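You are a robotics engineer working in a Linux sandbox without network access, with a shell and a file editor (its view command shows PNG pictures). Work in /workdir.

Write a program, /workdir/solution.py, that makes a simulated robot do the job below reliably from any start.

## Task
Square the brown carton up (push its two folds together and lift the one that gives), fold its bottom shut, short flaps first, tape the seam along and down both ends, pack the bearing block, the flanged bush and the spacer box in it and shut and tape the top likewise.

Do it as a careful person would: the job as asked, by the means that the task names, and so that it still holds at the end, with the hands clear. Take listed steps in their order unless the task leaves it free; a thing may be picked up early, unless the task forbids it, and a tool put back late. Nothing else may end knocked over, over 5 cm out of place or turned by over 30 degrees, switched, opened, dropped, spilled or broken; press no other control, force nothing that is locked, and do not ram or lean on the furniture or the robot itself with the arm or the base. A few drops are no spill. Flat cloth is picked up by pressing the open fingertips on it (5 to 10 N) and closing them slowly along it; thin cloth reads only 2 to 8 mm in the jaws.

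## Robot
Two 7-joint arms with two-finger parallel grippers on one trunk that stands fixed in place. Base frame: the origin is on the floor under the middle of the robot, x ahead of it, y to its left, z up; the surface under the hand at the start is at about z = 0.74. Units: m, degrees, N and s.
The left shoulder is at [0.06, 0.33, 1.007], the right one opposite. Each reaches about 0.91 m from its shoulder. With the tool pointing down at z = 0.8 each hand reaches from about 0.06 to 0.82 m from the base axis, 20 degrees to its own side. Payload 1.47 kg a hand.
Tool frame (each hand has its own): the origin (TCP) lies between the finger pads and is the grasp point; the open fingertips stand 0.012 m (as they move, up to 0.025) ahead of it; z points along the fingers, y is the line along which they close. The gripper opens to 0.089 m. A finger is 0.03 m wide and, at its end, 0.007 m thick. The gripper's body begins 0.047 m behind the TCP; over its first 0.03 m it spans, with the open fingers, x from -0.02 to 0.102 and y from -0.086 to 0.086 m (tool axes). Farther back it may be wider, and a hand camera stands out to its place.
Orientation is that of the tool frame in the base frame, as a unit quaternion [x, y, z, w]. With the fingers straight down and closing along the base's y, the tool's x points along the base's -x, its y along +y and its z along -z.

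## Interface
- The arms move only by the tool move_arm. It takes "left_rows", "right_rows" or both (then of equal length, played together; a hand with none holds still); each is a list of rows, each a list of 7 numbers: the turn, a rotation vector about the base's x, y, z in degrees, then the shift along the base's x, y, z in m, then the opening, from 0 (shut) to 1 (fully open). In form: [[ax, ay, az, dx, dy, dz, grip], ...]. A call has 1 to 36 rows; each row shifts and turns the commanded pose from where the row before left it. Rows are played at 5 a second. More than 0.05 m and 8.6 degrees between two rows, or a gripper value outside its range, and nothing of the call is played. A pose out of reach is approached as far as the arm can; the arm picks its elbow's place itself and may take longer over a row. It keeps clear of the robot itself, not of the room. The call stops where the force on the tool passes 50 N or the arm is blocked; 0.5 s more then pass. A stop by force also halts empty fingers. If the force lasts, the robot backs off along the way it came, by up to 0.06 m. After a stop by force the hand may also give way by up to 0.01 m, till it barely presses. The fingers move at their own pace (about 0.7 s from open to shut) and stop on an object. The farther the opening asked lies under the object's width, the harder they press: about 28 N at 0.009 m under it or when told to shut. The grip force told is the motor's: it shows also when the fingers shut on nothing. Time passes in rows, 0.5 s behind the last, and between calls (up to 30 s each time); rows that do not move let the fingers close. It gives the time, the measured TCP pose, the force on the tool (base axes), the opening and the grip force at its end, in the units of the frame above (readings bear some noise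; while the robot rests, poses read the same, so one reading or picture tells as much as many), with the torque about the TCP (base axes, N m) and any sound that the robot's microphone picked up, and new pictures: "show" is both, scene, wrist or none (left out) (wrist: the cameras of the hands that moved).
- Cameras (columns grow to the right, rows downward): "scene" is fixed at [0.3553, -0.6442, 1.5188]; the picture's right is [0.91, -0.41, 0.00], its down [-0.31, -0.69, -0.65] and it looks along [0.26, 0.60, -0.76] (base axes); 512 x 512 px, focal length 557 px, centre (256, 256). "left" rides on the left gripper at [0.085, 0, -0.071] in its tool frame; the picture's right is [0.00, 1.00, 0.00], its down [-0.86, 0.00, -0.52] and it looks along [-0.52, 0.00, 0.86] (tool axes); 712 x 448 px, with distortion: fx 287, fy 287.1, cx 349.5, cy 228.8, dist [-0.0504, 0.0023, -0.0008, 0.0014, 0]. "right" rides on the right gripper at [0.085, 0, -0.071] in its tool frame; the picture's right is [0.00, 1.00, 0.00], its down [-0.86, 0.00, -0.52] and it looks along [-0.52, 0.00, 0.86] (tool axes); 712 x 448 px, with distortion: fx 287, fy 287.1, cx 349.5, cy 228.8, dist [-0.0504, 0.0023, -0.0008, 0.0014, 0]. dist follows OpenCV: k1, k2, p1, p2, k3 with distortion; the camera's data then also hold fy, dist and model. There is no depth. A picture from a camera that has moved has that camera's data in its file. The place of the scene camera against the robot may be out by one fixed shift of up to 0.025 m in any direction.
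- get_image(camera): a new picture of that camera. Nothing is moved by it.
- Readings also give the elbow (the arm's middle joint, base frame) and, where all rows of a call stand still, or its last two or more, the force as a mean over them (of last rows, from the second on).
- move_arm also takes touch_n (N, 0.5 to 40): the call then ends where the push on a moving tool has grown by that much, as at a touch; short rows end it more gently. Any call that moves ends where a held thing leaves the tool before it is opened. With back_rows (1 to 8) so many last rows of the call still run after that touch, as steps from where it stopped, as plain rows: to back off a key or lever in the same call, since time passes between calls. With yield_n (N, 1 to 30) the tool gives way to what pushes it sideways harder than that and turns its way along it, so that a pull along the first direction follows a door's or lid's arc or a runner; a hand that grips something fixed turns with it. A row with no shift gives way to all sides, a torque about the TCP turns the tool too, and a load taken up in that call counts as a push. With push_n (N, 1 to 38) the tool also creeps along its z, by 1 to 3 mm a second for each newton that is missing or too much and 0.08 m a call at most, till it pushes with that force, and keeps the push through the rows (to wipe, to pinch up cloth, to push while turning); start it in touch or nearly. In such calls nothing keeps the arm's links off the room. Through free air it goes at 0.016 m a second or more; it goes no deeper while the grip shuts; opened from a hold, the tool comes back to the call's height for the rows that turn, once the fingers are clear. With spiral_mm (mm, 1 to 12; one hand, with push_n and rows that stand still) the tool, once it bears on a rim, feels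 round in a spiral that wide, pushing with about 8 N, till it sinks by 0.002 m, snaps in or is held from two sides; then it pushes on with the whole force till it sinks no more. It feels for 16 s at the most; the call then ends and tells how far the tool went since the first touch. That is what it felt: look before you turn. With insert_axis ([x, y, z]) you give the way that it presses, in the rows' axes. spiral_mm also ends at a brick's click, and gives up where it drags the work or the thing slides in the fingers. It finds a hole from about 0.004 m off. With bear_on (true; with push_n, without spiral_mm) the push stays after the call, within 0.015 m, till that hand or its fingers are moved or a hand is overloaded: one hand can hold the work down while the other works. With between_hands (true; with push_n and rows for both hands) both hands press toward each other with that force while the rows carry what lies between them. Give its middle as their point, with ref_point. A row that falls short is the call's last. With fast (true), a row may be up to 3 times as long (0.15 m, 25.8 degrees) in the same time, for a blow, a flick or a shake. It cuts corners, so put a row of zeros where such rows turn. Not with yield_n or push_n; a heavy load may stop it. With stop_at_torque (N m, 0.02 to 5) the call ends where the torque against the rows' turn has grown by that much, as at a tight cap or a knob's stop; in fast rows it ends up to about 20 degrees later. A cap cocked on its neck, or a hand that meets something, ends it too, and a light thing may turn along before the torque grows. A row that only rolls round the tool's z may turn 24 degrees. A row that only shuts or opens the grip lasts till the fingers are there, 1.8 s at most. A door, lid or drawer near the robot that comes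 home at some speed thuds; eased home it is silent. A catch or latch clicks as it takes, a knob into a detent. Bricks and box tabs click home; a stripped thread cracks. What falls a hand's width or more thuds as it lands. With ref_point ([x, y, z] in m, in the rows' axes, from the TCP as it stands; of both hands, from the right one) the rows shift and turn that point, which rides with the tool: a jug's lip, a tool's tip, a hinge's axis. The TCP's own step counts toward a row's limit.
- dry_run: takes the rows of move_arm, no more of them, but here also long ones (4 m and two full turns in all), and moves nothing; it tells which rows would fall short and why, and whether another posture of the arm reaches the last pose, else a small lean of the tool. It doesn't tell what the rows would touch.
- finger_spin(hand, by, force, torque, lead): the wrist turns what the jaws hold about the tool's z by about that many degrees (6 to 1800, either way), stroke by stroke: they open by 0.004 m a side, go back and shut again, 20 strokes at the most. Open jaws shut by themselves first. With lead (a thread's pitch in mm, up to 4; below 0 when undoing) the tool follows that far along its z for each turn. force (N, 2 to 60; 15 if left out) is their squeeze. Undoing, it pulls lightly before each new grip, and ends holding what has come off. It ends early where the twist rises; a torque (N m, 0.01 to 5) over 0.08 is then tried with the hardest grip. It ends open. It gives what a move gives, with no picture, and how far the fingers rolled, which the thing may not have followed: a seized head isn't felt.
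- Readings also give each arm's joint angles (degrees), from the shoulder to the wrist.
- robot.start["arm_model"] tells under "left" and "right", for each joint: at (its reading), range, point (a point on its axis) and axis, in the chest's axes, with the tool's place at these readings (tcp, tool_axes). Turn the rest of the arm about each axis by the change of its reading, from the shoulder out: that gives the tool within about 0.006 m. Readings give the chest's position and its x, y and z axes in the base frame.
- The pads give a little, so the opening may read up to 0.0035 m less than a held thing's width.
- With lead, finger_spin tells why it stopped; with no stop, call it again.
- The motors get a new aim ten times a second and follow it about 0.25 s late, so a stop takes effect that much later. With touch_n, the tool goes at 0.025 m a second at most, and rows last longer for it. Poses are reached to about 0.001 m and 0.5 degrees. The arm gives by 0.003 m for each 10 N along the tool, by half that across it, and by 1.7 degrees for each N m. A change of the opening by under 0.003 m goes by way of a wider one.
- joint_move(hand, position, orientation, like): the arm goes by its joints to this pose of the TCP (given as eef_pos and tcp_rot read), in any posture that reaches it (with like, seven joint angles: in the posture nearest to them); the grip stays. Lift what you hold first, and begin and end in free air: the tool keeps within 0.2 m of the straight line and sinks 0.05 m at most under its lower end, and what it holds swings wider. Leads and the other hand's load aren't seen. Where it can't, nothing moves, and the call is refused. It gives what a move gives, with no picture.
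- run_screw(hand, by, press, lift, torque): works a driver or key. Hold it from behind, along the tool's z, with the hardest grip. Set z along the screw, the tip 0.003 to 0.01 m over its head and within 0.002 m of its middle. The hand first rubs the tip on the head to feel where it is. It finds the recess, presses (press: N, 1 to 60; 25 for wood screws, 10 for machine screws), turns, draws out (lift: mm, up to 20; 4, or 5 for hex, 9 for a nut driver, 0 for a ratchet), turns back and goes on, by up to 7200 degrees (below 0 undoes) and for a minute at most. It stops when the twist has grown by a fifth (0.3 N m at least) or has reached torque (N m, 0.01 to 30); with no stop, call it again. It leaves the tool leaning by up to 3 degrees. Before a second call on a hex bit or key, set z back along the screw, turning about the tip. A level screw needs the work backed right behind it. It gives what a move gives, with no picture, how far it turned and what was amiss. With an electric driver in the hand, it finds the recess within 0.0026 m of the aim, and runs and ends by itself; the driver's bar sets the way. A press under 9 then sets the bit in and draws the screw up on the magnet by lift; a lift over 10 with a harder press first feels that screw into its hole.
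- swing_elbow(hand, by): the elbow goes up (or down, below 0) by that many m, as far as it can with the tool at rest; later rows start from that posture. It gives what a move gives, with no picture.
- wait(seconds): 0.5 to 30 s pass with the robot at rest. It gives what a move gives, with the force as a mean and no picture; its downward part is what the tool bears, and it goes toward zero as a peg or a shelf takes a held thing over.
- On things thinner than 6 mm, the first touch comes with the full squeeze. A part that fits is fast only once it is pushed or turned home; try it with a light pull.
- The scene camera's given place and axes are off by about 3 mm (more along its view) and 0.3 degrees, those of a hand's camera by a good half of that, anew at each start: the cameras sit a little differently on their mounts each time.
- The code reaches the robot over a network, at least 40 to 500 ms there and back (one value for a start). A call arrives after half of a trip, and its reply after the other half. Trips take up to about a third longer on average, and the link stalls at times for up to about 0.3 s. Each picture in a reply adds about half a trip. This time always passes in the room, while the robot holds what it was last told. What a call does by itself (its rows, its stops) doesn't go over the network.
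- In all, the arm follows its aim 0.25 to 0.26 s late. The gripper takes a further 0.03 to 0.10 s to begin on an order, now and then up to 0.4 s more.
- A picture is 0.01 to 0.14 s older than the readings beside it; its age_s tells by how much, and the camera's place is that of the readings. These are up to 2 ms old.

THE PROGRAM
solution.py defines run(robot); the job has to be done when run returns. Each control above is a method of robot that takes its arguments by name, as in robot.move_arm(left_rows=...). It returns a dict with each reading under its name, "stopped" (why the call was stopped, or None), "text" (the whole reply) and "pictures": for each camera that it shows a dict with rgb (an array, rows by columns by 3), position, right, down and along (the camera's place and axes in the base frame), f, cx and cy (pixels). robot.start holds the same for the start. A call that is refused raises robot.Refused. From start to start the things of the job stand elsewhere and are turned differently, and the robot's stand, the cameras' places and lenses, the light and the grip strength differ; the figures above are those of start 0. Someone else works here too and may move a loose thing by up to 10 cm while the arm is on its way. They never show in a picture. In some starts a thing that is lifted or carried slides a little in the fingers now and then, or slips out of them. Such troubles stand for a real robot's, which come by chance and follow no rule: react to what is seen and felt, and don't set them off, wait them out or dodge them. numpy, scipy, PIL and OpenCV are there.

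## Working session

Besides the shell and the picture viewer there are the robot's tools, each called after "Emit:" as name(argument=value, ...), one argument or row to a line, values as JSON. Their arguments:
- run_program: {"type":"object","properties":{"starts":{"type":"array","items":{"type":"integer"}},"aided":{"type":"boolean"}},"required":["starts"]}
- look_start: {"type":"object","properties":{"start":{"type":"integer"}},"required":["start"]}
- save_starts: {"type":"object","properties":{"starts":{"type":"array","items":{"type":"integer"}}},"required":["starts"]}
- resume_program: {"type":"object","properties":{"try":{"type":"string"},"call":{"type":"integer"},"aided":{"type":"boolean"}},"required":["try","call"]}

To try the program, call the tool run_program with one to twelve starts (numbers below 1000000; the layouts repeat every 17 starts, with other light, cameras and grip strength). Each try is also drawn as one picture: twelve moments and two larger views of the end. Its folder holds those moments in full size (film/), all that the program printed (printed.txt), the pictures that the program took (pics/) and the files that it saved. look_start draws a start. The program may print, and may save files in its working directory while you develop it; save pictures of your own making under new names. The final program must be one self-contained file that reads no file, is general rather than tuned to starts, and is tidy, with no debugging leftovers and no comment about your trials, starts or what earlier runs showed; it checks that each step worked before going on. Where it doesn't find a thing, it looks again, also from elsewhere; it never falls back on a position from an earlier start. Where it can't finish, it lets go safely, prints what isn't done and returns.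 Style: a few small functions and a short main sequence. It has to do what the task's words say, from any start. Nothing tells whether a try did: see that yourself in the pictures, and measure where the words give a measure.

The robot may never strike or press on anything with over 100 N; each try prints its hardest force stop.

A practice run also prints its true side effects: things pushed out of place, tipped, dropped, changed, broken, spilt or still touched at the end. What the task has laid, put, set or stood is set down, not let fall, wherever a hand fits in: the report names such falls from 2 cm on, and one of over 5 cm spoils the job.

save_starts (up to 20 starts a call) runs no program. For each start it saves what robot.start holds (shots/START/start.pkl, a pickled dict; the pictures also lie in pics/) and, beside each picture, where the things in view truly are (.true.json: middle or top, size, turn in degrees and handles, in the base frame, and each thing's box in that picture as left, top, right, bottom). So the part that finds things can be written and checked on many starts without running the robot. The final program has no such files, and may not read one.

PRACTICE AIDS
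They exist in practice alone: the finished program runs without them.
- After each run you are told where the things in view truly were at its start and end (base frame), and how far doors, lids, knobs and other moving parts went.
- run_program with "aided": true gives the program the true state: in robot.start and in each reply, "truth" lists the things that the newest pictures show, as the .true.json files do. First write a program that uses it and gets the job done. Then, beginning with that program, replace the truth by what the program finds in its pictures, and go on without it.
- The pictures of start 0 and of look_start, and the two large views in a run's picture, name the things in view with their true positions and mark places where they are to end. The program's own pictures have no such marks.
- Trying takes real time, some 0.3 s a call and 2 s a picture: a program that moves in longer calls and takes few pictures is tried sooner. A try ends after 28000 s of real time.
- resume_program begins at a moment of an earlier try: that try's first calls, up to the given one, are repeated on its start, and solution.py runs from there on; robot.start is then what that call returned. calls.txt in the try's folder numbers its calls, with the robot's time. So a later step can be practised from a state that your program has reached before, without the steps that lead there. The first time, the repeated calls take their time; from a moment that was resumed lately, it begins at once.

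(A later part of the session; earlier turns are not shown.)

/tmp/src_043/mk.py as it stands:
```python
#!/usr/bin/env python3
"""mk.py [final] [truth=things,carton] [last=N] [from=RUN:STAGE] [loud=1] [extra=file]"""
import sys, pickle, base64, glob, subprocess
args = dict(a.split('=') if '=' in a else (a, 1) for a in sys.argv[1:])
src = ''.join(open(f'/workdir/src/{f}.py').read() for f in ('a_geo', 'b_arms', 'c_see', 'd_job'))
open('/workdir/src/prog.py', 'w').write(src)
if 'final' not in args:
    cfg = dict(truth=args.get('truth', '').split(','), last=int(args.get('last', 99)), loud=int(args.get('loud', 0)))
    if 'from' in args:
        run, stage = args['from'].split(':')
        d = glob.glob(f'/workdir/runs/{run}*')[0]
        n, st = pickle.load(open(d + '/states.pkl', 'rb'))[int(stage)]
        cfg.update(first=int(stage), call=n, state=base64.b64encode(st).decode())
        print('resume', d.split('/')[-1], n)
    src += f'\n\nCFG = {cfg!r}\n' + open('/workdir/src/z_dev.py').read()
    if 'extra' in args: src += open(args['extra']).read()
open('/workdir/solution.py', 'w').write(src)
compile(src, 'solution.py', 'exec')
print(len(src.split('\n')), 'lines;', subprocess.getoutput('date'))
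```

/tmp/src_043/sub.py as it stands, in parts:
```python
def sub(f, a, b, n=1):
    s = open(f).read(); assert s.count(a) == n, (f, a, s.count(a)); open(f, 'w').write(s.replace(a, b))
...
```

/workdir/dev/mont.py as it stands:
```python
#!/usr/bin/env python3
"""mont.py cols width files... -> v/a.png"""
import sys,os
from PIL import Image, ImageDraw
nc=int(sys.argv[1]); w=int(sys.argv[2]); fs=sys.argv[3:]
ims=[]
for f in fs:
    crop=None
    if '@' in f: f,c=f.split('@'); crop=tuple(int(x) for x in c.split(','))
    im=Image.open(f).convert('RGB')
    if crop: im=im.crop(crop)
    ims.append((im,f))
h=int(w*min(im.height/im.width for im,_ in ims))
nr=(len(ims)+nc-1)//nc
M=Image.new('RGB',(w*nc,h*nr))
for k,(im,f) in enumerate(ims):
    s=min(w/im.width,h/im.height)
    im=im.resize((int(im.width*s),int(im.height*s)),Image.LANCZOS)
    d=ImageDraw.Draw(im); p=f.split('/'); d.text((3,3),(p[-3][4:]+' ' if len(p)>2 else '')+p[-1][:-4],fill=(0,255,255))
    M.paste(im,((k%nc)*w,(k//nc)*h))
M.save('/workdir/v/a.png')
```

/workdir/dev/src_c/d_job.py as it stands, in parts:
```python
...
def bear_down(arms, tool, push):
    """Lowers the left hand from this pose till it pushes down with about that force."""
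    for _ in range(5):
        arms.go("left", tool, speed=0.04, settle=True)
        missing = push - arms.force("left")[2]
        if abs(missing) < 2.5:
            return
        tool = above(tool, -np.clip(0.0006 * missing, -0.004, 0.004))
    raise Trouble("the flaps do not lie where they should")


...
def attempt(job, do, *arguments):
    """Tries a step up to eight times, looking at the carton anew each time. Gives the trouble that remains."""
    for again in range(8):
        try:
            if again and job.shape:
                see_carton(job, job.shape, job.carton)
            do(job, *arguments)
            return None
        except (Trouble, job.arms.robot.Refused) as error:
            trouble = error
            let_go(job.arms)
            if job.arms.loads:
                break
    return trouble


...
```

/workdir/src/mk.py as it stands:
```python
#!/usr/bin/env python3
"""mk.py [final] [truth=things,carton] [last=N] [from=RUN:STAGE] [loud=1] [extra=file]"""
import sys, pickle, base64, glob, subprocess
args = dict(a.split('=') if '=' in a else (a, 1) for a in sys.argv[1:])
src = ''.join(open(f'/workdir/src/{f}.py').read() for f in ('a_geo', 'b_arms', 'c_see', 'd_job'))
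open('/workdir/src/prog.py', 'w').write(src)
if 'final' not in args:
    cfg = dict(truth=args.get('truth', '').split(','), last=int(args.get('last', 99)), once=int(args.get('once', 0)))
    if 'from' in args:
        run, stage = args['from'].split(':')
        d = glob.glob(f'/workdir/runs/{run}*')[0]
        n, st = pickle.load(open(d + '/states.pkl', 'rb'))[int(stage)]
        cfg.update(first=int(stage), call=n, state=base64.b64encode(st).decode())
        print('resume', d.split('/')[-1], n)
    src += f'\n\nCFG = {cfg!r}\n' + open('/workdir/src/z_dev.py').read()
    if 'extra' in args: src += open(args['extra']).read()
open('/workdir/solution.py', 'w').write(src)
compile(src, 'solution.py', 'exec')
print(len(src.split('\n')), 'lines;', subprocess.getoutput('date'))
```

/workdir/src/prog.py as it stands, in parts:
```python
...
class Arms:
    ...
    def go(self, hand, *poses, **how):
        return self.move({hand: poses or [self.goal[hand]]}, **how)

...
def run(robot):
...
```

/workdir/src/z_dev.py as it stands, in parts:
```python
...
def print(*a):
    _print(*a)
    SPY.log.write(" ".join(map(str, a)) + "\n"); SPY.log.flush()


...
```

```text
start 219: the program ran to its end; ended at 962 s after 471 calls; force stops 0; side effects: none; picture: runs/065_start219/film.png
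truly, at the start (base frame, m): brown carton middle [0.446, -0.017, 0.742], turned -91.0 degrees; bearing block middle [0.451, 0.17, 0.753], turned -163.0 degrees; brown carton inside top [0.402, -0.016, 0.818], turned -91.0 degrees; flanged bush middle [0.58, 0.189, 0.755], turned -93.0 degrees; spacer box middle [0.65, 0.315, 0.755], turned 9.0 degrees; brown carton back top flap middle [0.532, -0.169, 0.751], turned to 0.0 degrees (shut 90.0, open 0.0); brown carton left top flap middle [0.532, 0.006, 0.748], turned to 0.0 degrees (shut 90.0, open 0.0); brown carton front top flap middle [0.535, -0.019, 0.742], turned to 0.0 degrees (shut 90.0, open 0.0); brown carton back wall middle [0.443, -0.167, 0.751], turned to 178.0 degrees (shut 90.0, open 0.0); brown carton left wall middle [0.447, 0.008, 0.748], turned to 2.0 degrees (shut 90.0, open 0.0); brown carton right top flap middle [0.528, -0.194, 0.744], turned to -0.0 degrees (shut 90.0, open 0.0); brown carton right wall middle [0.443, -0.192, 0.744], turned to 2.0 degrees (shut 90.0, open 0.0); brown carton back bottom flap middle [0.354, -0.165, 0.751], turned to 0.0 degrees (shut 90.0, open 0.0); brown carton left bottom flap middle [0.362, 0.009, 0.748], turned to 0.0 degrees (shut 90.0, open 0.0); brown carton front bottom flap middle [0.357, -0.016, 0.742], turned to 0.0 degrees (shut 90.0, open 0.0); leaflet middle [0.782, -0.051, 0.873], turned -87.0 degrees
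truly, at the end (base frame, m): brown carton middle [0.448, -0.068, 0.792], turned 149.0 degrees; brown carton front top flap middle [0.468, -0.036, 0.843], turned to 90.2 degrees (shut 90.0, open 0.0); brown carton right top flap middle [0.433, 0.032, 0.839], turned to 89.9 degrees (shut 90.0, open 0.0); brown carton back top flap middle [0.506, 0.032, 0.843], turned to 90.2 degrees (shut 90.0, open 0.0); brown carton left top flap middle [0.541, -0.036, 0.839], turned to 89.9 degrees (shut 90.0, open 0.0); brown carton right wall middle [0.4, 0.051, 0.792], turned to 89.0 degrees (shut 90.0, open 0.0); brown carton back wall middle [0.526, 0.064, 0.792], turned to 91.0 degrees (shut 90.0, open 0.0); brown carton left wall middle [0.574, -0.055, 0.792], turned to 89.0 degrees (shut 90.0, open 0.0); red tape gun middle [0.556, -0.455, 0.769], turned 35.0 degrees
truly, parts that move: brown carton back top flap turns from 90 (shut) to 0 (open) degrees: 0 at the start, -0.6 to 90.3 on the way, 90.2 at the end; brown carton left top flap turns from 90 (shut) to 0 (open) degrees: 0 at the start, 0 to 112.6 on the way, 89.9 at the end; brown carton front top flap turns from 90 (shut) to 0 (open) degrees: 0 at the start, -0.5 to 90.3 on the way, 90.2 at the end; brown carton back wall turns from 90 (shut) to 0 (open) degrees: 178 at the start, 68.1 to 178 on the way, 91 at the end; brown carton left wall turns from 90 (shut) to 0 (open) degrees: 2 at the start, 2 to 111.9 on the way, 89 at the end; brown carton right top flap turns from 90 (shut) to 0 (open) degrees: -0 at the start, -0 to 113.2 on the way, 89.9 at the end; brown carton right wall turns from 90 (shut) to 0 (open) degrees: 2 at the start, 2 to 111.9 on the way, 89 at the end; brown carton back bottom flap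 turns from 90 (shut) to 0 (open) degrees: 0 at the start, -1.5 to 90.3 on the way, 90 at the end
The carton is packed, shut and taped.

start 220: the program ran to its end; ended at 1026 s after 478 calls; force stops 0; side effects: none; picture: runs/065_start220/film.png
truly, at the start (base frame, m): brown carton middle [0.63, -0.145, 0.742], turned -90.0 degrees; bearing block middle [0.454, 0.109, 0.753], turned -87.0 degrees; brown carton inside top [0.585, -0.145, 0.818], turned -90.0 degrees; flanged bush middle [0.553, 0.025, 0.755], turned 26.0 degrees; spacer box middle [0.768, 0.0, 0.755], turned 84.0 degrees; brown carton back bottom flap middle [0.541, -0.295, 0.751], turned to 0.0 degrees (shut 90.0, open 0.0); brown carton front bottom flap middle [0.541, -0.145, 0.742], turned to 0.0 degrees (shut 90.0, open 0.0); brown carton left bottom flap middle [0.545, -0.12, 0.748], turned to 0.0 degrees (shut 90.0, open 0.0); brown carton back wall middle [0.63, -0.295, 0.751], turned to 178.0 degrees (shut 90.0, open 0.0); brown carton left wall middle [0.63, -0.12, 0.748], turned to 2.0 degrees (shut 90.0, open 0.0); brown carton back top flap middle [0.719, -0.295, 0.751], turned to 0.0 degrees (shut 90.0, open 0.0); brown carton left top flap middle [0.715, -0.12, 0.748], turned to 0.0 degrees (shut 90.0, open 0.0); brown carton front top flap middle [0.719, -0.145, 0.742], turned to 0.0 degrees (shut 90.0, open 0.0); red tape gun middle [0.634, -0.556, 0.769], turned 10.0 degrees
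truly, at the end (base frame, m): brown carton middle [0.533, -0.077, 0.792], turned 158.0 degrees; brown carton front top flap middle [0.548, -0.042, 0.843], turned to 90.3 degrees (shut 90.0, open 0.0); brown carton back top flap middle [0.575, 0.031, 0.843], turned to 90.2 degrees (shut 90.0, open 0.0); brown carton right top flap middle [0.503, 0.019, 0.839], turned to 89.9 degrees (shut 90.0, open 0.0); brown carton left top flap middle [0.62, -0.03, 0.839], turned to 89.9 degrees (shut 90.0, open 0.0); brown carton back wall middle [0.589, 0.066, 0.792], turned to 90.9 degrees (shut 90.0, open 0.0); brown carton right wall middle [0.467, 0.033, 0.792], turned to 89.1 degrees (shut 90.0, open 0.0); brown carton left wall middle [0.655, -0.044, 0.792], turned to 89.1 degrees (shut 90.0, open 0.0)
truly, parts that move: brown carton back bottom flap turns from 90 (shut) to 0 (open) degrees: 0 at the start, -1.5 to 90.3 on the way, 90 at the end; brown carton front bottom flap turns from 90 (shut) to 0 (open) degrees: 0 at the start, -1.5 to 90.3 on the way, 90 at the end; brown carton left bottom flap turns from 90 (shut) to 0 (open) degrees: 0 at the start, 0 to 117.1 on the way, 89.7 at the end; brown carton back wall turns from 90 (shut) to 0 (open) degrees: 178 at the start, 69.3 to 178 on the way, 90.9 at the end; brown carton left wall turns from 90 (shut) to 0 (open) degrees: 2 at the start, 2 to 110.7 on the way, 89.1 at the end; brown carton back top flap turns from 90 (shut) to 0 (open) degrees: 0 at the start, -0.4 to 90.3 on the way, 90.2 at the end; brown carton left top flap turns from 90 (shut) to 0 (open) degrees: 0 at the start, 0 to 112 on the way, 89.9 at the end; brown carton front top flap turns from 90 (shut) to 0 (open) degrees: 0 at the start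, -0.7 to 90.3 on the way, 90.3 at the end
The carton is packed, shut and taped.

start 221: the program ran to its end; ended at 925 s after 450 calls; force stops 0; side effects: none; picture: runs/065_start221/film.png
truly, at the start (base frame, m): brown carton middle [0.596, -0.143, 0.742], turned -96.0 degrees; bearing block middle [0.726, 0.14, 0.753], turned -59.0 degrees; brown carton inside top [0.552, -0.138, 0.818], turned -96.0 degrees; flanged bush middle [0.668, 0.048, 0.755], turned 69.0 degrees; spacer box middle [0.49, 0.099, 0.755], turned -81.0 degrees; brown carton back bottom flap middle [0.492, -0.283, 0.751], turned to 0.0 degrees (shut 90.0, open 0.0); brown carton back wall middle [0.581, -0.292, 0.751], turned to 178.0 degrees (shut 90.0, open 0.0); brown carton right bottom flap middle [0.494, -0.308, 0.744], turned to -0.0 degrees (shut 90.0, open 0.0); brown carton right wall middle [0.578, -0.317, 0.744], turned to 2.0 degrees (shut 90.0, open 0.0); brown carton front bottom flap middle [0.508, -0.134, 0.742], turned to 0.0 degrees (shut 90.0, open 0.0); brown carton left bottom flap middle [0.514, -0.109, 0.748], turned to 0.0 degrees (shut 90.0, open 0.0); brown carton left wall middle [0.599, -0.118, 0.748], turned to 2.0 degrees (shut 90.0, open 0.0); brown carton back top flap middle [0.669, -0.301, 0.751], turned to 0.0 degrees (shut 90.0, open 0.0); brown carton right top flap middle [0.663, -0.325, 0.744], turned to -0.0 degrees (shut 90.0, open 0.0); brown carton front top flap middle [0.684, -0.152, 0.742], turned to 0.0 degrees (shut 90.0, open 0.0); brown carton left top flap middle [0.683, -0.126, 0.748], turned to 0.0 degrees (shut 90.0, open 0.0)
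truly, at the end (base frame, m): brown carton middle [0.535, -0.074, 0.792], turned 158.0 degrees; brown carton front top flap middle [0.55, -0.039, 0.843], turned to 90.3 degrees (shut 90.0, open 0.0); brown carton back top flap middle [0.576, 0.034, 0.843], turned to 90.3 degrees (shut 90.0, open 0.0); brown carton right top flap middle [0.504, 0.022, 0.839], turned to 89.9 degrees (shut 90.0, open 0.0); brown carton left top flap middle [0.622, -0.026, 0.839], turned to 89.9 degrees (shut 90.0, open 0.0); brown carton back wall middle [0.59, 0.07, 0.792], turned to 91.0 degrees (shut 90.0, open 0.0); brown carton right wall middle [0.468, 0.035, 0.792], turned to 89.0 degrees (shut 90.0, open 0.0); brown carton left wall middle [0.657, -0.04, 0.792], turned to 89.0 degrees (shut 90.0, open 0.0); leaflet middle [0.864, -0.205, 0.873], turned -86.0 degrees
truly, parts that move: brown carton back bottom flap turns from 90 (shut) to 0 (open) degrees: 0 at the start, -1.5 to 90.3 on the way, 90 at the end; brown carton back wall turns from 90 (shut) to 0 (open) degrees: 178 at the start, 66.8 to 178 on the way, 91 at the end; brown carton right bottom flap turns from 90 (shut) to 0 (open) degrees: -0 at the start, -0 to 112.1 on the way, 89.7 at the end; brown carton right wall turns from 90 (shut) to 0 (open) degrees: 2 at the start, 2 to 113.2 on the way, 89 at the end; brown carton front bottom flap turns from 90 (shut) to 0 (open) degrees: 0 at the start, -1.5 to 90.3 on the way, 90 at the end; brown carton left bottom flap turns from 90 (shut) to 0 (open) degrees: 0 at the start, 0 to 116.5 on the way, 89.7 at the end; brown carton left wall turns from 90 (shut) to 0 (open) degrees: 2 at the start, 2 to 113.2 on the way, 89 at the end; brown carton back top flap turns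 from 90 (shut) to 0 (open) degrees: 0 at the start, -0.5 to 90.3 on the way, 90.3 at the end
The carton is packed, shut and taped.

start 222: the program ran to its end; ended at 1006 s after 436 calls; force stops 0; side effects: none; picture: runs/065_start222/film.png
truly, at the start (base frame, m): brown carton middle [0.66, -0.108, 0.742], turned -90.0 degrees; bearing block middle [0.745, 0.161, 0.753], turned -142.0 degrees; brown carton inside top [0.616, -0.108, 0.818], turned -90.0 degrees; flanged bush middle [0.544, 0.131, 0.755], turned -24.0 degrees; spacer box middle [0.529, 0.208, 0.755], turned -3.0 degrees; brown carton back bottom flap middle [0.572, -0.259, 0.751], turned to 0.0 degrees (shut 90.0, open 0.0); brown carton back wall middle [0.661, -0.258, 0.751], turned to 178.0 degrees (shut 90.0, open 0.0); brown carton front bottom flap middle [0.571, -0.109, 0.742], turned to 0.0 degrees (shut 90.0, open 0.0); brown carton left bottom flap middle [0.575, -0.084, 0.748], turned to 0.0 degrees (shut 90.0, open 0.0); brown carton back top flap middle [0.75, -0.258, 0.751], turned to 0.0 degrees (shut 90.0, open 0.0); brown carton left wall middle [0.66, -0.083, 0.748], turned to 2.0 degrees (shut 90.0, open 0.0); brown carton front top flap middle [0.749, -0.108, 0.742], turned to 0.0 degrees (shut 90.0, open 0.0); brown carton left top flap middle [0.745, -0.083, 0.748], turned to 0.0 degrees (shut 90.0, open 0.0); red tape gun middle [0.793, -0.476, 0.769], turned 24.0 degrees
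truly, at the end (base frame, m): brown carton middle [0.566, -0.076, 0.792], turned 158.0 degrees; brown carton front top flap middle [0.58, -0.04, 0.843], turned to 90.2 degrees (shut 90.0, open 0.0); brown carton back top flap middle [0.607, 0.033, 0.843], turned to 90.2 degrees (shut 90.0, open 0.0); brown carton right top flap middle [0.534, 0.02, 0.839], turned to 89.9 degrees (shut 90.0, open 0.0); brown carton left top flap middle [0.652, -0.028, 0.839], turned to 89.9 degrees (shut 90.0, open 0.0); brown carton back wall middle [0.621, 0.068, 0.792], turned to 90.9 degrees (shut 90.0, open 0.0); brown carton right wall middle [0.499, 0.034, 0.792], turned to 89.1 degrees (shut 90.0, open 0.0); brown carton left wall middle [0.688, -0.041, 0.792], turned to 89.1 degrees (shut 90.0, open 0.0)
truly, parts that move: brown carton back bottom flap turns from 90 (shut) to 0 (open) degrees: 0 at the start, -1.5 to 90.3 on the way, 90 at the end; brown carton back wall turns from 90 (shut) to 0 (open) degrees: 178 at the start, 69.4 to 178 on the way, 90.9 at the end; brown carton front bottom flap turns from 90 (shut) to 0 (open) degrees: 0 at the start, -1.6 to 90.3 on the way, 90 at the end; brown carton left bottom flap turns from 90 (shut) to 0 (open) degrees: 0 at the start, 0 to 117.2 on the way, 89.7 at the end; brown carton back top flap turns from 90 (shut) to 0 (open) degrees: 0 at the start, -0.9 to 90.3 on the way, 90.2 at the end; brown carton left wall turns from 90 (shut) to 0 (open) degrees: 2 at the start, 2 to 110.6 on the way, 89.1 at the end; brown carton front top flap turns from 90 (shut) to 0 (open) degrees: 0 at the start, -0.8 to 90.3 on the way, 90.2 at the end; brown carton left top flap turns from 90 (shut) to 0 (open) degrees: 0 at the start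, 0 to 112.5 on the way, 89.9 at the end
The carton is packed, shut and taped.

start 223: the program ran to its end; ended at 1115 s after 494 calls; force stops 0; side effects: none; picture: runs/065_start223/film.png
truly, at the start (base frame, m): brown carton middle [0.524, -0.146, 0.742], turned -90.0 degrees; bearing block middle [0.587, 0.088, 0.753], turned -56.0 degrees; brown carton inside top [0.479, -0.147, 0.818], turned -90.0 degrees; flanged bush middle [0.463, 0.086, 0.755], turned -140.0 degrees; spacer box middle [0.514, 0.005, 0.755], turned 6.0 degrees; brown carton back bottom flap middle [0.436, -0.297, 0.751], turned to 0.0 degrees (shut 90.0, open 0.0); brown carton left wall middle [0.524, -0.121, 0.748], turned to 2.0 degrees (shut 90.0, open 0.0); brown carton left bottom flap middle [0.439, -0.122, 0.748], turned to 0.0 degrees (shut 90.0, open 0.0); brown carton right bottom flap middle [0.44, -0.322, 0.744], turned to -0.0 degrees (shut 90.0, open 0.0); brown carton left top flap middle [0.609, -0.121, 0.748], turned to 0.0 degrees (shut 90.0, open 0.0); brown carton front bottom flap middle [0.435, -0.147, 0.742], turned to 0.0 degrees (shut 90.0, open 0.0); brown carton back wall middle [0.525, -0.296, 0.751], turned to 178.0 degrees (shut 90.0, open 0.0); brown carton right wall middle [0.525, -0.322, 0.744], turned to 2.0 degrees (shut 90.0, open 0.0); brown carton front top flap middle [0.613, -0.146, 0.742], turned to 0.0 degrees (shut 90.0, open 0.0); brown carton back top flap middle [0.613, -0.296, 0.751], turned to 0.0 degrees (shut 90.0, open 0.0); brown carton right top flap middle [0.61, -0.321, 0.744], turned to -0.0 degrees (shut 90.0, open 0.0)
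truly, at the end (base frame, m): brown carton middle [0.534, -0.08, 0.792], turned 158.0 degrees; brown carton front top flap middle [0.548, -0.044, 0.843], turned to 90.2 degrees (shut 90.0, open 0.0); brown carton back top flap middle [0.575, 0.028, 0.843], turned to 90.2 degrees (shut 90.0, open 0.0); brown carton right top flap middle [0.503, 0.017, 0.839], turned to 89.9 degrees (shut 90.0, open 0.0); brown carton left top flap middle [0.62, -0.032, 0.839], turned to 89.9 degrees (shut 90.0, open 0.0); brown carton back wall middle [0.589, 0.064, 0.792], turned to 91.2 degrees (shut 90.0, open 0.0); brown carton right wall middle [0.467, 0.031, 0.792], turned to 88.8 degrees (shut 90.0, open 0.0); brown carton left wall middle [0.656, -0.046, 0.792], turned to 88.8 degrees (shut 90.0, open 0.0)
truly, parts that move: brown carton back bottom flap turns from 90 (shut) to 0 (open) degrees: 0 at the start, -1.5 to 90.3 on the way, 90 at the end; brown carton left wall turns from 90 (shut) to 0 (open) degrees: 2 at the start, 2 to 112.1 on the way, 88.8 at the end; brown carton left bottom flap turns from 90 (shut) to 0 (open) degrees: 0 at the start, 0 to 116.6 on the way, 89.7 at the end; brown carton right bottom flap turns from 90 (shut) to 0 (open) degrees: -0 at the start, -0 to 112.5 on the way, 89.7 at the end; brown carton left top flap turns from 90 (shut) to 0 (open) degrees: 0 at the start, 0 to 113.8 on the way, 89.9 at the end; brown carton front bottom flap turns from 90 (shut) to 0 (open) degrees: 0 at the start, -1.5 to 90.3 on the way, 90 at the end; brown carton back wall turns from 90 (shut) to 0 (open) degrees: 178 at the start, 67.9 to 178 on the way, 91.2 at the end; brown carton right wall turns from 90 (shut) to 0 (open) degrees: 2 at the start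, 2 to 112.1 on the way, 88.8 at the end
The carton is packed, shut and taped.
```

```bash
cd /workdir; cat dev/slips.py; python3 dev/slips.py 065; ls runs/065_start212 runs/065_start212/film; ls runs/065_start212/pics | grep png | xargs; head -30 runs/065_start223/calls.txt | cut -c1-200 | tail -12
```

```text
import glob,re,sys
for d in sorted(glob.glob('/workdir/runs/*_start*')):
    n=int(d.split('/')[-1][:3])
    if n<int(sys.argv[1]): continue
    try: L=open(d+'/log.txt').read().split('\n')
    except: continue
    ev=[];cur=None;name=None;force=None
    for l in L:
        m=re.match(r'  see \d+ (\w+ \w+)',l)
        if m: name=m[1].split()[1]
        m=re.match(r'(\d+) t=(\d+) \w+ (\S+)',l)
        if not m: continue
        t=int(m[2]); h='r' if name=='gun' else 'l'
        w=re.search(r'\|%s p=\[([^\]]*)\][^|]*w=([\d.]+)/([\d.]+)'%h,l)
        if not w: continue
        if cur is None and 'pick' in m[3] and float(w[3])>15 and float(w[2])>15: cur=(name,t); force=w[3]
        elif cur and 'held thing left' in l and float(w[2])<15:
            ev.append(f'{cur[0]}!{t-cur[1]}@{w[1].split(",")[2]}'); cur=None
        elif cur and float(w[3])<5: ev.append(f'{cur[0]}:{t-cur[1]}'); cur=None
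    if any('!' in e for e in ev) or len(sys.argv)>2: print(d.split('/')[-1],force,' '.join(ev))
runs/065_start212:
calls.txt
film
film.png
pics
printed.txt
solution.py

runs/065_start212/film:
00_0s.png
01_48s.png
02_69s.png
03_111s.png
04_163s.png
05_227s.png
06_284s.png
07_400s.png
08_556s.png
09_736s.png
10_818s.png
11_942s.png
000_left.png 000_right.png 000_scene.png 005_left.png 006_right.png 010_left.png 026_left.png 043_left.png 062_left.png 063_right.png 075_left.png 076_right.png 098_left.png 099_right.png 116_left.png 117_right.png 132_left.png 134_right.png 146_left.png 147_right.png 168_left.png 169_right.png 178_right.png 188_right.png 231_right.png 237_left.png 238_right.png 252_left.png 253_right.png 268_left.png 269_right.png 283_left.png 284_right.png 296_left.png 297_right.png 300_left.png 315_left.png 320_left.png 321_right.png 324_left.png 339_left.png 344_left.png 345_right.png 349_left.png 362_left.png 368_left.png 369_right.png 382_left.png 383_right.png 395_left.png 396_right.png 415_left.png 416_right.png 426_right.png 435_right.png 479_right.png 484_left.png 485_right.png
19 44.4 s move_arm
20 45.3 s move_arm
21 45.6 s get_image
22 47.4 s move_arm
23 50.2 s move_arm
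24 51.6 s move_arm
25 54.8 s move_arm
26 55.8 s move_arm
27 58.5 s move_arm
28 59.8 s wait
29 60.8 s move_arm
30 61.9 s move_arm
```

View /workdir/runs/065_start223/film.png

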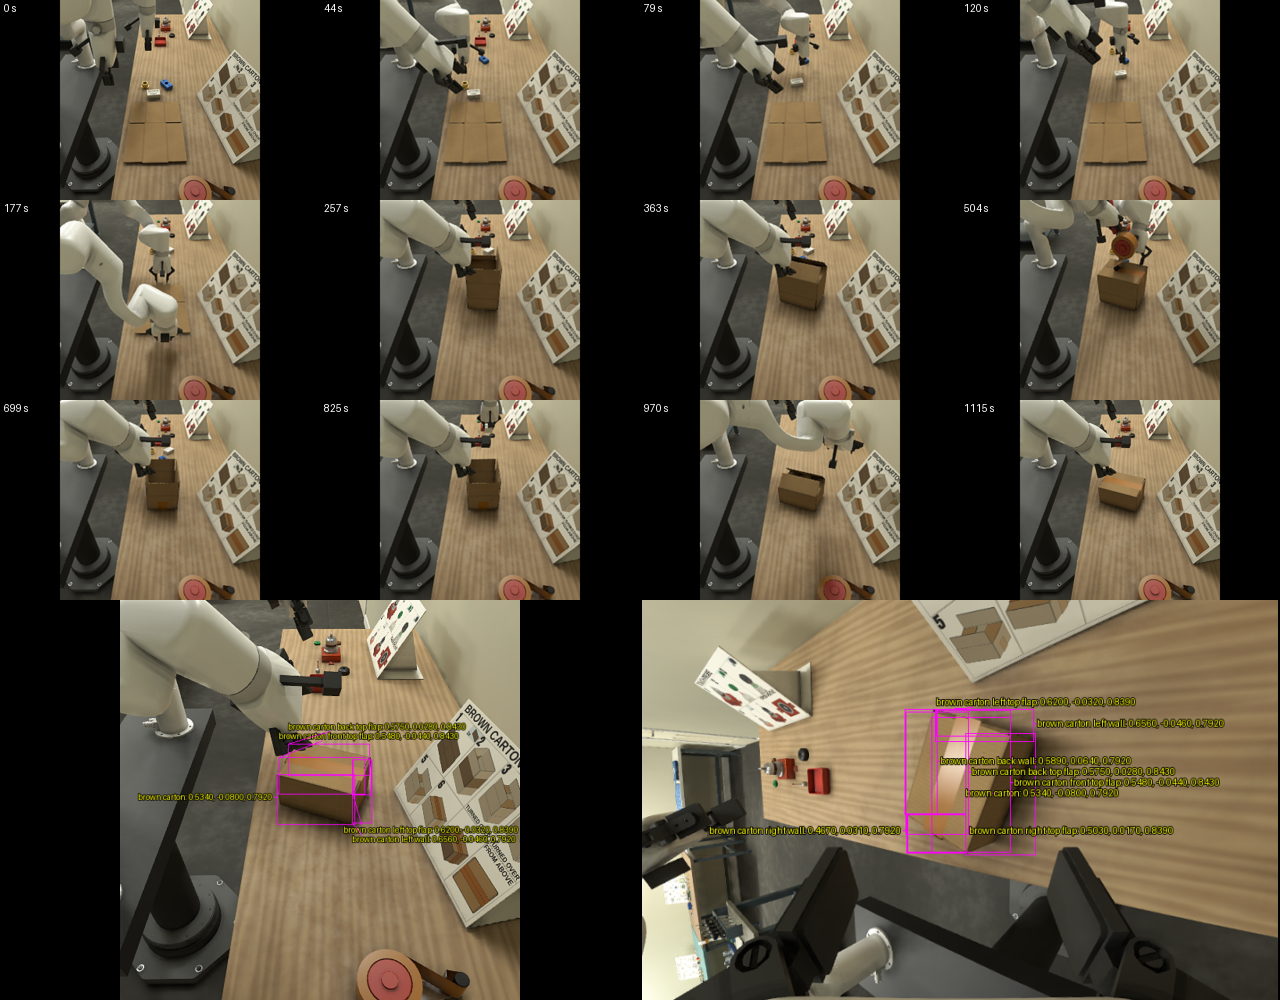

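```bash
cd /workdir; cat > dev/seq.py <<'E'
import glob,sys,subprocess,json,shutil
packed=[];end=[];ends=[]
for d in sorted(glob.glob(f'/workdir/runs/{sys.argv[1]}_*')):
    fs=sorted(glob.glob(d+'/pics/*.png'),key=lambda f:int(f.split('/')[-1].split('_')[0]))[3:]
    calls=[l.split() for l in open(d+'/calls.txt')]
    g=[int(c[0]) for c in calls if c[3]=='get_image']
    assert len(g)==len(fs)
    seq=[];i=0
    while i<len(g):
        if i+1<len(g) and g[i+1]==g[i]+1: seq.append(('C',g[i],fs[i],fs[i+1])); i+=2
        else: seq.append((fs[i].split('_')[-1][0],g[i],fs[i])); i+=1
    print(d[-3:],' '.join(f'{b[1]-a[1]}{b[0]}' for a,b in zip(seq,seq[1:])))
    packed.append([s for s in seq if s[0]=='l'][-1][2]); end.append(seq[-1][2]+'@200,40,520,290')
subprocess.run(['/workdir/dev/mont.py','4','400']+packed); shutil.copy('/workdir/v/a.png','/workdir/v/b.png')
subprocess.run(['/workdir/dev/mont.py','4','360']+end)
E
python3 dev/seq.py 065
```

```text
212 4l 13l 13l 15C 10C 18C 14C 14C 12C 19C 9r 9r 39r 5C 14C 14C 14C 12C 4l 14l 5C 4l 14l 5C 4l 13l 5C 14C 12C 19C 10r 9r 42r 5C
213 4l 13l 13l 15C 10C 21C 14C 14C 12C 19C 9r 9r 39r 5C 14C 14C 14C 12C 4l 13l 5C 4l 14l 5C 4l 14l 5C 14C 12C 19C 22C 10r 9r 43r 5C
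214 4l 13l 13l 15C 10C 21C 14C 14C 12C 19C 9r 9r 41r 5C 14C 14C 14C 12C 4l 13l 5C 4l 14l 5C 4l 13l 5C 14C 12C 19C 9r 9r 43r 5C
215 3l 3l 3l 13l 13l 15C 10C 18C 14C 14C 12C 19C 9r 9r 42r 5C 14C 14C 14C 12C 4l 13l 5C 4l 14l 5C 4l 13l 5C 14C 12C 19C 22C 10r 9r 42r 5C
216 3l 3l 3l 13l 13l 15C 10C 21C 14C 14C 12C 19C 9r 9r 41r 5C 14C 14C 14C 12C 4l 9l 4l 14l 5C 4l 13l 5C 4l 13l 5C 14C 12C 19C 9r 9r 42r 5C
217 4l 13l 13l 15C 10C 21C 14C 14C 12C 19C 9r 9r 42r 5C 14C 14C 14C 12C 4l 14l 5C 4l 14l 5C 4l 13l 5C 14C 12C 19C 9r 9r 43r 5C
218 4l 13l 13l 15C 10C 21C 14C 14C 12C 19C 9r 9r 42r 5C 14C 14C 14C 12C 4l 13l 5C 4l 14l 5C 4l 13l 5C 14C 12C 19C 10r 9r 43r 5C
219 4l 13l 13l 3l 3l 4l 13l 9l 4l 15C 10C 21C 14C 14C 12C 19C 9r 9r 42r 5C 14C 14C 14C 12C 4l 13l 5C 4l 14l 5C 4l 13l 5C 14C 12C 19C 9r 9r 41r 5C
220 4l 13l 12l 12l 4l 13l 15C 10C 21C 14C 14C 12C 19C 9r 9r 40r 5C 14C 14C 14C 12C 4l 13l 5C 4l 14l 5C 4l 9l 3l 4l 13l 5C 14C 12C 19C 10r 9r 41r 5C
221 4l 13l 13l 15C 10C 21C 14C 14C 12C 19C 9r 9r 40r 5C 14C 14C 14C 12C 4l 14C 4l 14l 5C 4l 14l 5C 4l 13l 5C 14C 12C 19C 10r 9r 38r 5C
222 4l 13l 13l 15C 10C 21C 14C 14C 12C 19C 9r 9r 39r 5C 14C 14C 14C 12C 4l 14l 5C 4l 14l 5C 4l 13l 5C 14C 12C 19C 9r 9r 44r 5C
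223 4l 13l 13l 12l 4l 12l 4l 15C 10C 21C 14C 14C 12C 19C 9r 14C 9r 9r 43r 5C 14C 14C 14C 12C 4l 14l 5C 4l 14l 5C 4l 14l 5C 14C 12C 19C 10r 9r 41r 5C
```

View /workdir/v/b.png

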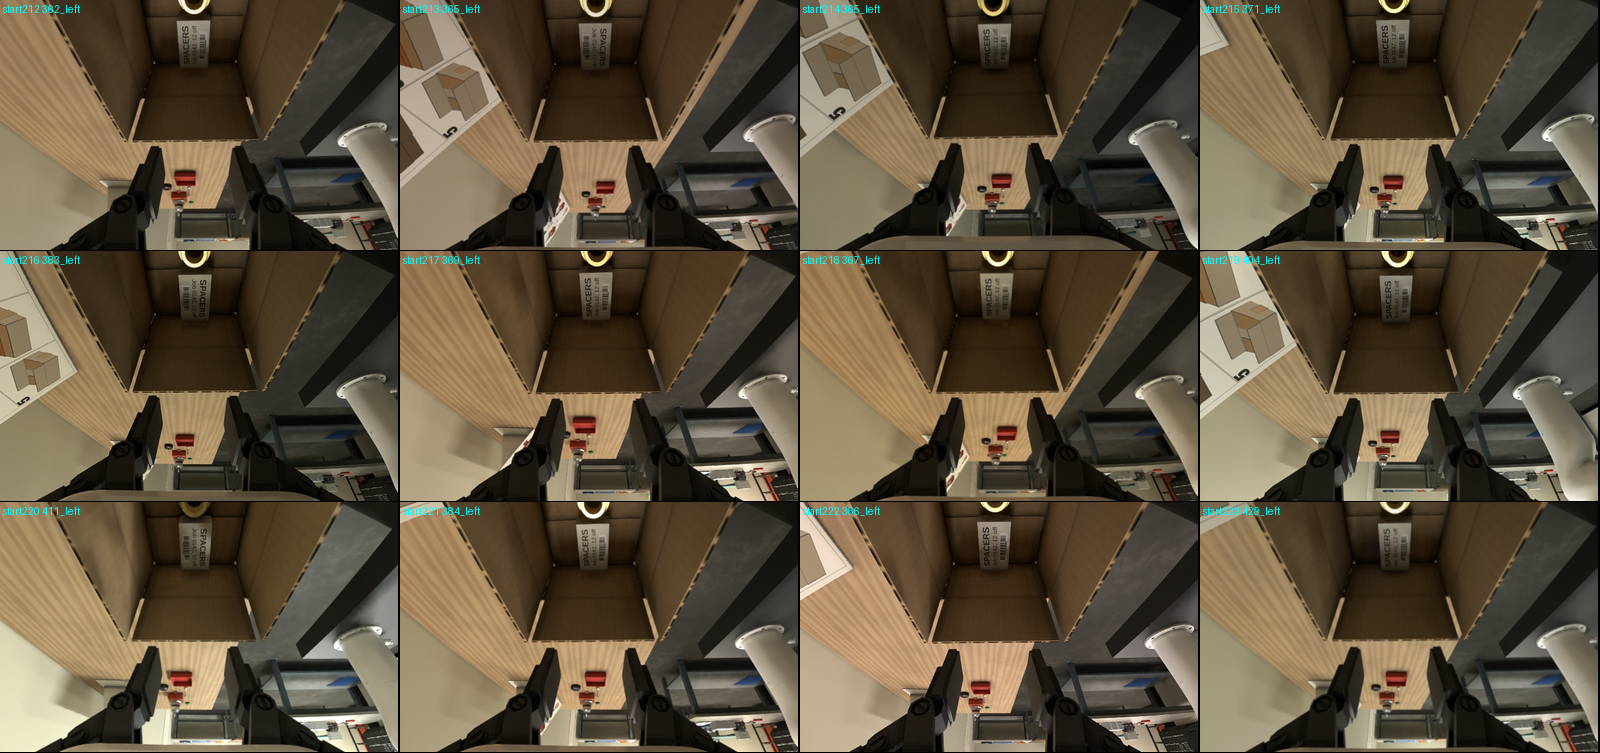

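View /workdir/v/a.png

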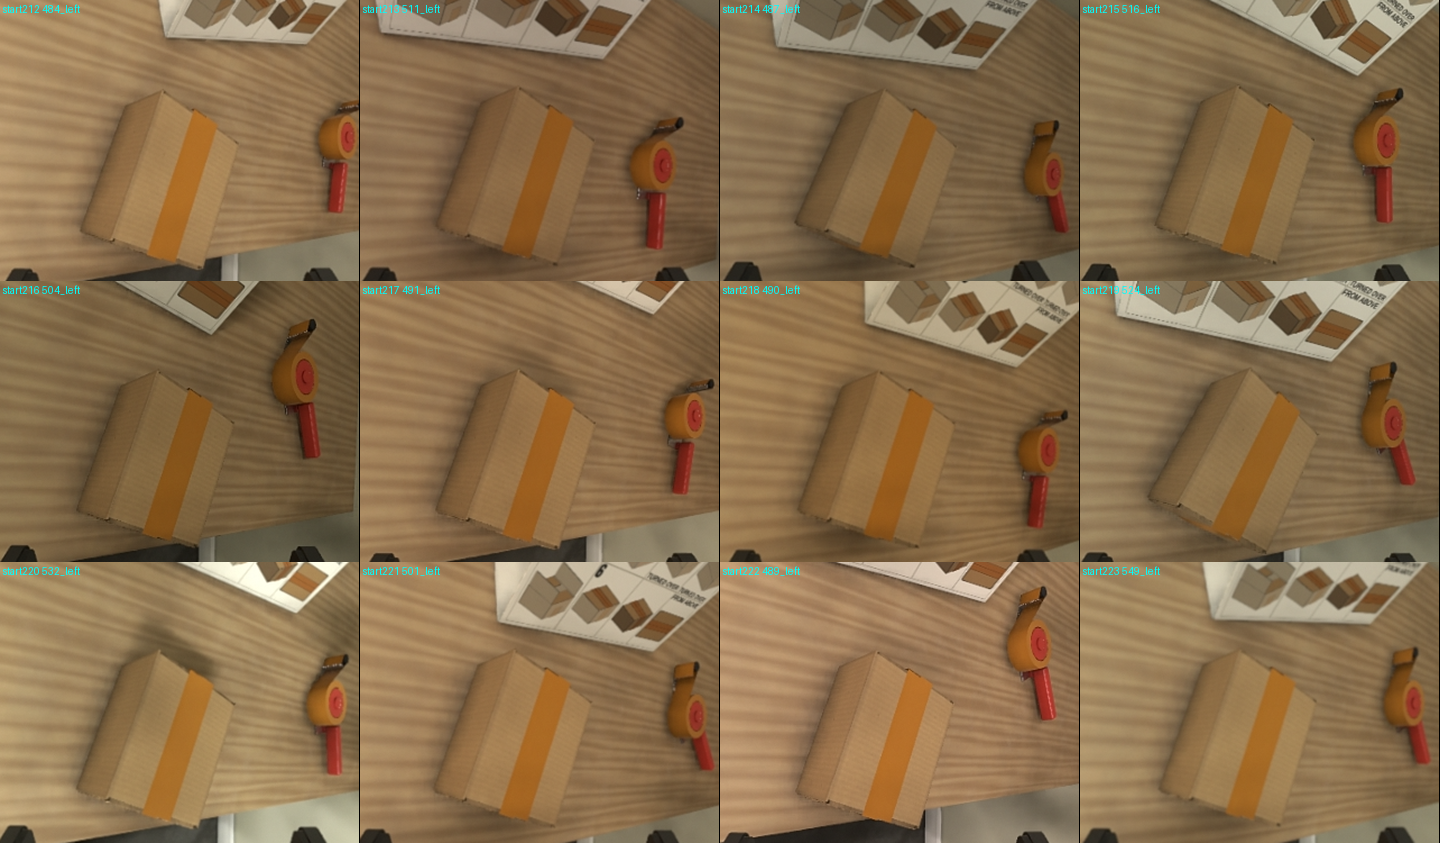

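```bash
cd /workdir; cat >> dev/seq.py <<'E'
E
python3 - <<'E'
import glob,subprocess,shutil
A=[];B=[]
for d in sorted(glob.glob('/workdir/runs/065_*')):
    fs=sorted(glob.glob(d+'/pics/*.png'),key=lambda f:int(f.split('/')[-1].split('_')[0]))[3:]
    calls=[l.split() for l in open(d+'/calls.txt')]
    g=[int(c[0]) for c in calls if c[3]=='get_image']
    seq=[];i=0
    while i<len(g):
        if i+1<len(g) and g[i+1]==g[i]+1: seq.append(('C',g[i],fs[i],fs[i+1])); i+=2
        else: seq.append((fs[i].split('_')[-1][0],g[i],fs[i])); i+=1
    k=max(i for i,s in enumerate(seq) if s[0]=='l')
    A+=[seq[k+1][2]+'@260,110,440,290',seq[k+1][3]+'@260,110,440,290']
    j=max(i for i,s in enumerate(seq[:k]) if s[0]=='C'); B.append(seq[j-1][2]+'@200,0,500,200')
    if d[-3:] in('213','215','212'):
        a=seq[k+4][1]; print(d[-3:],' '.join(f'{c[0]}:{c[3][:2]}{float(c[1])-float(p[1]):.1f}' for p,c in zip(calls[a:a+32],calls[a+1:a+33])))
subprocess.run(['/workdir/dev/mont.py','6','260']+B); shutil.copy('/workdir/v/a.png','/workdir/v/b.png')
subprocess.run(['/workdir/dev/mont.py','8','200']+A)
E
```

```text
212 367:jo4.6 368:mo5.2 369:mo1.9 370:mo1.1 371:mo1.5 372:mo1.4 373:mo5.0 374:mo0.9 375:ge0.2 376:mo4.0 377:mo2.7 378:mo1.2 379:mo3.4 380:mo5.5 381:jo0.8 382:mo1.9 383:mo0.8 384:ge0.2 385:mo2.1 386:mo1.4 387:mo2.3 388:mo2.2 389:mo1.9 390:mo3.2 391:mo2.3 392:mo2.7 393:mo2.6 394:mo2.5 395:mo1.3 396:wa1.1 397:mo0.9 398:mo1.2
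213 370:jo4.6 371:mo5.4 372:mo1.9 373:mo1.5 374:mo1.6 375:mo1.5 376:mo1.5 377:mo1.6 378:mo1.5 379:mo1.7 380:mo1.4 381:mo0.9 382:mo1.4 383:wa1.2 384:mo0.9 385:mo2.7 386:mo5.0 387:jo0.9 388:jo1.1 389:mo1.0 390:ge0.2 391:ge0.3 392:jo5.5 393:mo5.4 394:mo1.9 395:mo1.2 396:mo1.5 397:mo1.6 398:mo5.1 399:mo0.9 400:ge0.3 401:mo4.2
215 374:jo4.9 375:mo5.5 376:mo2.0 377:mo1.5 378:mo1.6 379:mo1.7 380:mo1.6 381:mo1.6 382:mo1.5 383:mo1.0 384:mo1.5 385:mo1.0 386:mo1.7 387:wa1.3 388:mo1.0 389:mo2.7 390:mo5.1 391:jo1.1 392:jo1.0 393:mo1.0 394:ge0.3 395:ge0.5 396:jo4.9 397:mo5.4 398:mo2.1 399:mo1.5 400:mo1.7 401:mo1.5 402:mo5.6 403:mo1.0 404:ge0.3 405:mo4.2
```

View /workdir/v/a.png

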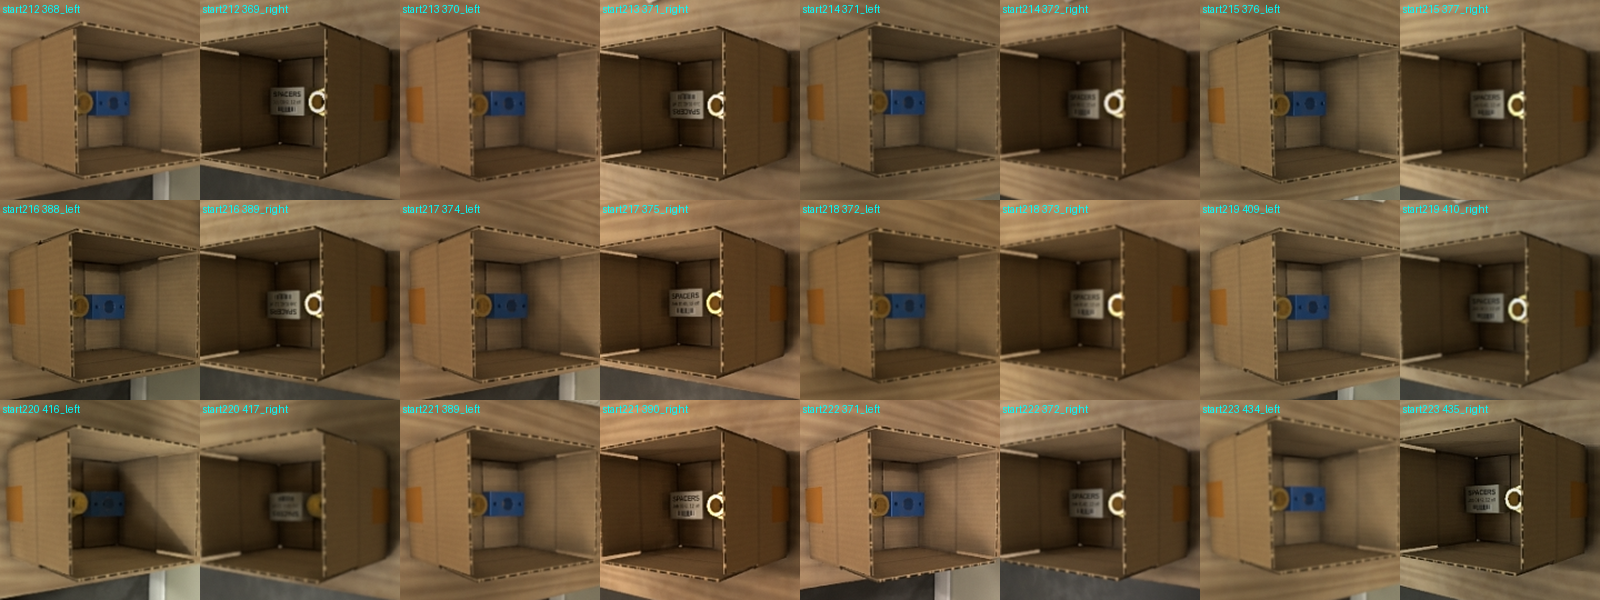

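View /workdir/v/b.png

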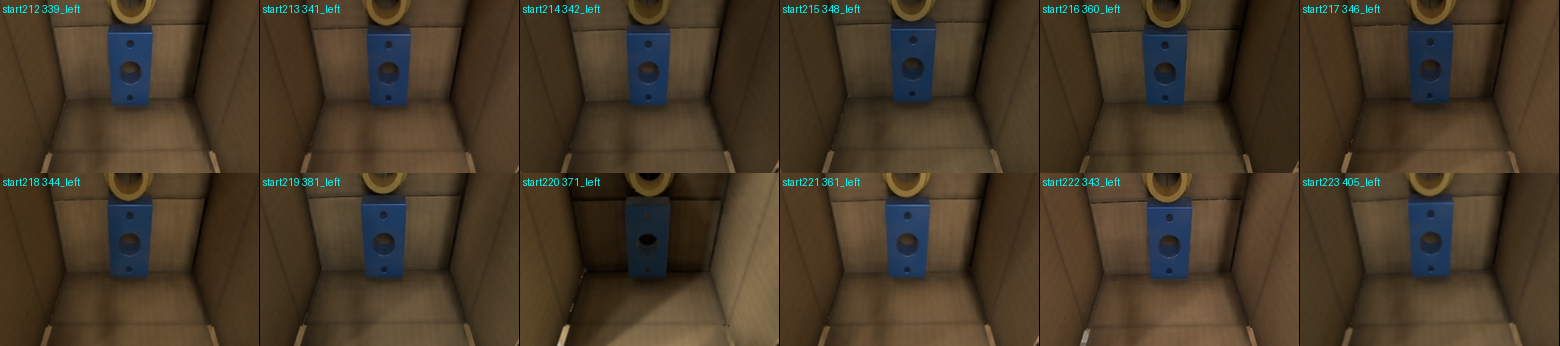

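```bash
cd /workdir; python3 - <<'E'
import glob,re
for f in sorted(glob.glob('runs/04[1-9]*/log.txt')):
    out=[];last=-9
    for l in open(f):
        if 'bear_down' in l and re.match(r'\d+ t',l):
            n=int(l.split()[0]); m=re.search(r'\|l p=\[[^,]*,[^,]*,([^\]]*)\] e=\[[^,]*,[^,]*,([^\]]*)\].*?F=\[[^,]*,[^,]*,([^\]]*)\] w=([\d.]+)',l)
            if not m: continue
            out.append(('| ' if n!=last+1 else '')+f'{float(m[1])*1000-int(m[2]):.0f}:{m[3]}'); last=n
    if out: print(f[5:17],' '.join(out))
E
```

```text
041_start4/l | 937:17.7 | 928:16.0
042_start17/ | 937:17.0 | 928:15.8 | 865:13.7 863:18.1 | 856:10.5 852:15.9
042_start19/ | 937:17.7 | 928:16.1 | 865:15.9 | 856:10.8 852:15.6
042_start20/ | 937:16.9 | 928:15.5
042_start22/ | 937:17.7 | 928:14.4
042_start24/ | 937:16.6 | 928:15.8 | 865:19.3 | 856:13.8
042_start25/ | 937:16.8 | 928:14.5 | 865:16.0 | 856:12.0 854:15.5
042_start26/ | 937:17.4 | 937:16.3 | 937:16.2 | 937:18.6 | 937:16.8
042_start28/ | 937:16.9 | 928:16.0 | 865:18.3 | 856:12.7 853:15.2
042_start29/ | 937:16.7 | 928:15.6
042_start30/ | 937:17.3 | 927:14.4 | 865:15.1 | 856:10.8 852:15.6
042_start31/ | 937:16.2 | 928:15.1 | 865:13.6 863:18.5 | 856:10.9 852:15.3
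042_start33/ | 937:18.2 | 928:14.7 | 865:15.2 | 856:11.0 852:15.8
043_start12/ | 936:18.1 | 928:13.8 | 865:14.4 864:19.1 | 856:11.7 854:14.7
043_start13/ | 937:17.2 | 928:14.1 | 865:16.1 | 856:12.8 853:16.3
043_start14/ | 937:16.0 | 928:16.0 | 865:13.4 863:19.1 | 866:18.4 | 865:15.8 | 865:12.7 863:20.0 864:15.7 | 865:13.3 862:18.6
043_start18/ | 936:16.6 | 928:13.4 926:15.8 | 865:16.3 | 856:10.6 852:14.3
043_start20/ | 937:16.6 | 928:16.2 | 865:15.1 | 855:12.3 853:15.7
043_start21/ | 937:17.6 | 927:16.7 | 865:15.9 | 856:11.1 852:15.9
043_start22/ | 937:16.0 | 928:15.2 | 865:14.8 | 856:12.1 854:15.7
043_start23/ | 937:15.0 | 937:15.6 | 928:14.0 | 865:13.6 863:18.6 | 856:11.4 853:14.8
043_start26/ | 937:17.4 | 928:14.3 | 865:18.8 | 856:12.0 854:15.5 | 865:17.5 | 865:16.7 | 856:11.0 853:17.0 | 865:15.7 | 856:13.1 855:15.1 | 865:13.6 863:18.9 | 856:12.3 854:16.5
043_start27/ | 937:16.5 | 927:15.4 | 865:20.5 867:15.9 | 856:12.2 854:15.0
043_start29/ | 937:16.0 | 928:15.8 | 865:17.4 | 856:13.6
043_start32/ | 937:17.0 | 937:19.0 | 928:18.6 929:15.7 | 865:14.5 | 856:14.0 | 865:16.9 | 865:14.9 | 865:12.6 862:18.8 | 865:17.7
045_start26/ | 937:16.4 | 937:18.1 | 937:17.1 | 937:15.0 | 937:16.2
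046_start26/ | 937:16.4 | 937:18.0 | 937:16.6 | 927:15.8
047_start14/ | 937:16.7 | 928:14.8 | 865:12.8 863:16.9 | 856:10.6 853:15.4
047_start26/ | 937:18.2 | 928:13.9 | 865:17.8 | 856:13.5
047_start32/ | 937:20.0 939:16.8 | 928:19.7 930:15.9
047_start34/ | 937:19.0 | 927:14.4 | 865:15.7 | 856:12.5 854:14.5
047_start35/ | 937:17.9 | 927:13.6 | 865:13.3 863:18.8 | 856:10.9 852:15.0
047_start36/ | 937:18.8 | 928:15.4 | 865:17.3 | 856:11.3 853:14.4
047_start37/ | 937:18.8 | 928:14.1 | 875:6.6 875:7.1 875:6.8 866:22.7 869:15.8 | 856:10.9 853:16.5
047_start38/ | 937:15.9 | 927:13.4 926:16.2 | 865:15.8 | 856:11.8 854:15.2
047_start41/ | 937:15.4 | 928:14.3 | 875:6.5 875:6.4 875:6.5 865:21.6 868:17.3 | 856:12.1 853:15.1
047_start42/ | 937:16.2 | 928:14.7 | 865:13.3 863:19.2 | 856:11.0 853:14.0
047_start45/ | 937:16.4 | 928:16.1 | 865:18.9 | 856:12.9 854:16.4
047_start50/ | 937:16.7 | 928:15.0 | 865:15.4 | 856:11.0 853:15.6
```

```bash
cd /workdir/src; python3 - <<'E'
from sub import *
sub('d_job.py','''    for _ in range(5):
        arms.go("left", tool, speed=0.04, settle=True)''','''    for give in np.geomspace(0.0005, 0.0002, 6):
        arms.go("left", tool, speed=0.04, settle=True)''')
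sub('d_job.py','np.clip(0.0006 * missing','np.clip(give * missing')
sub('d_job.py','''            trouble = error
            let_go''','''            trouble = error
            print(f"Letting go: {trouble}.")
            let_go''')
E
./mk.py
```

```text
1236 lines; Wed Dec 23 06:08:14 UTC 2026
```

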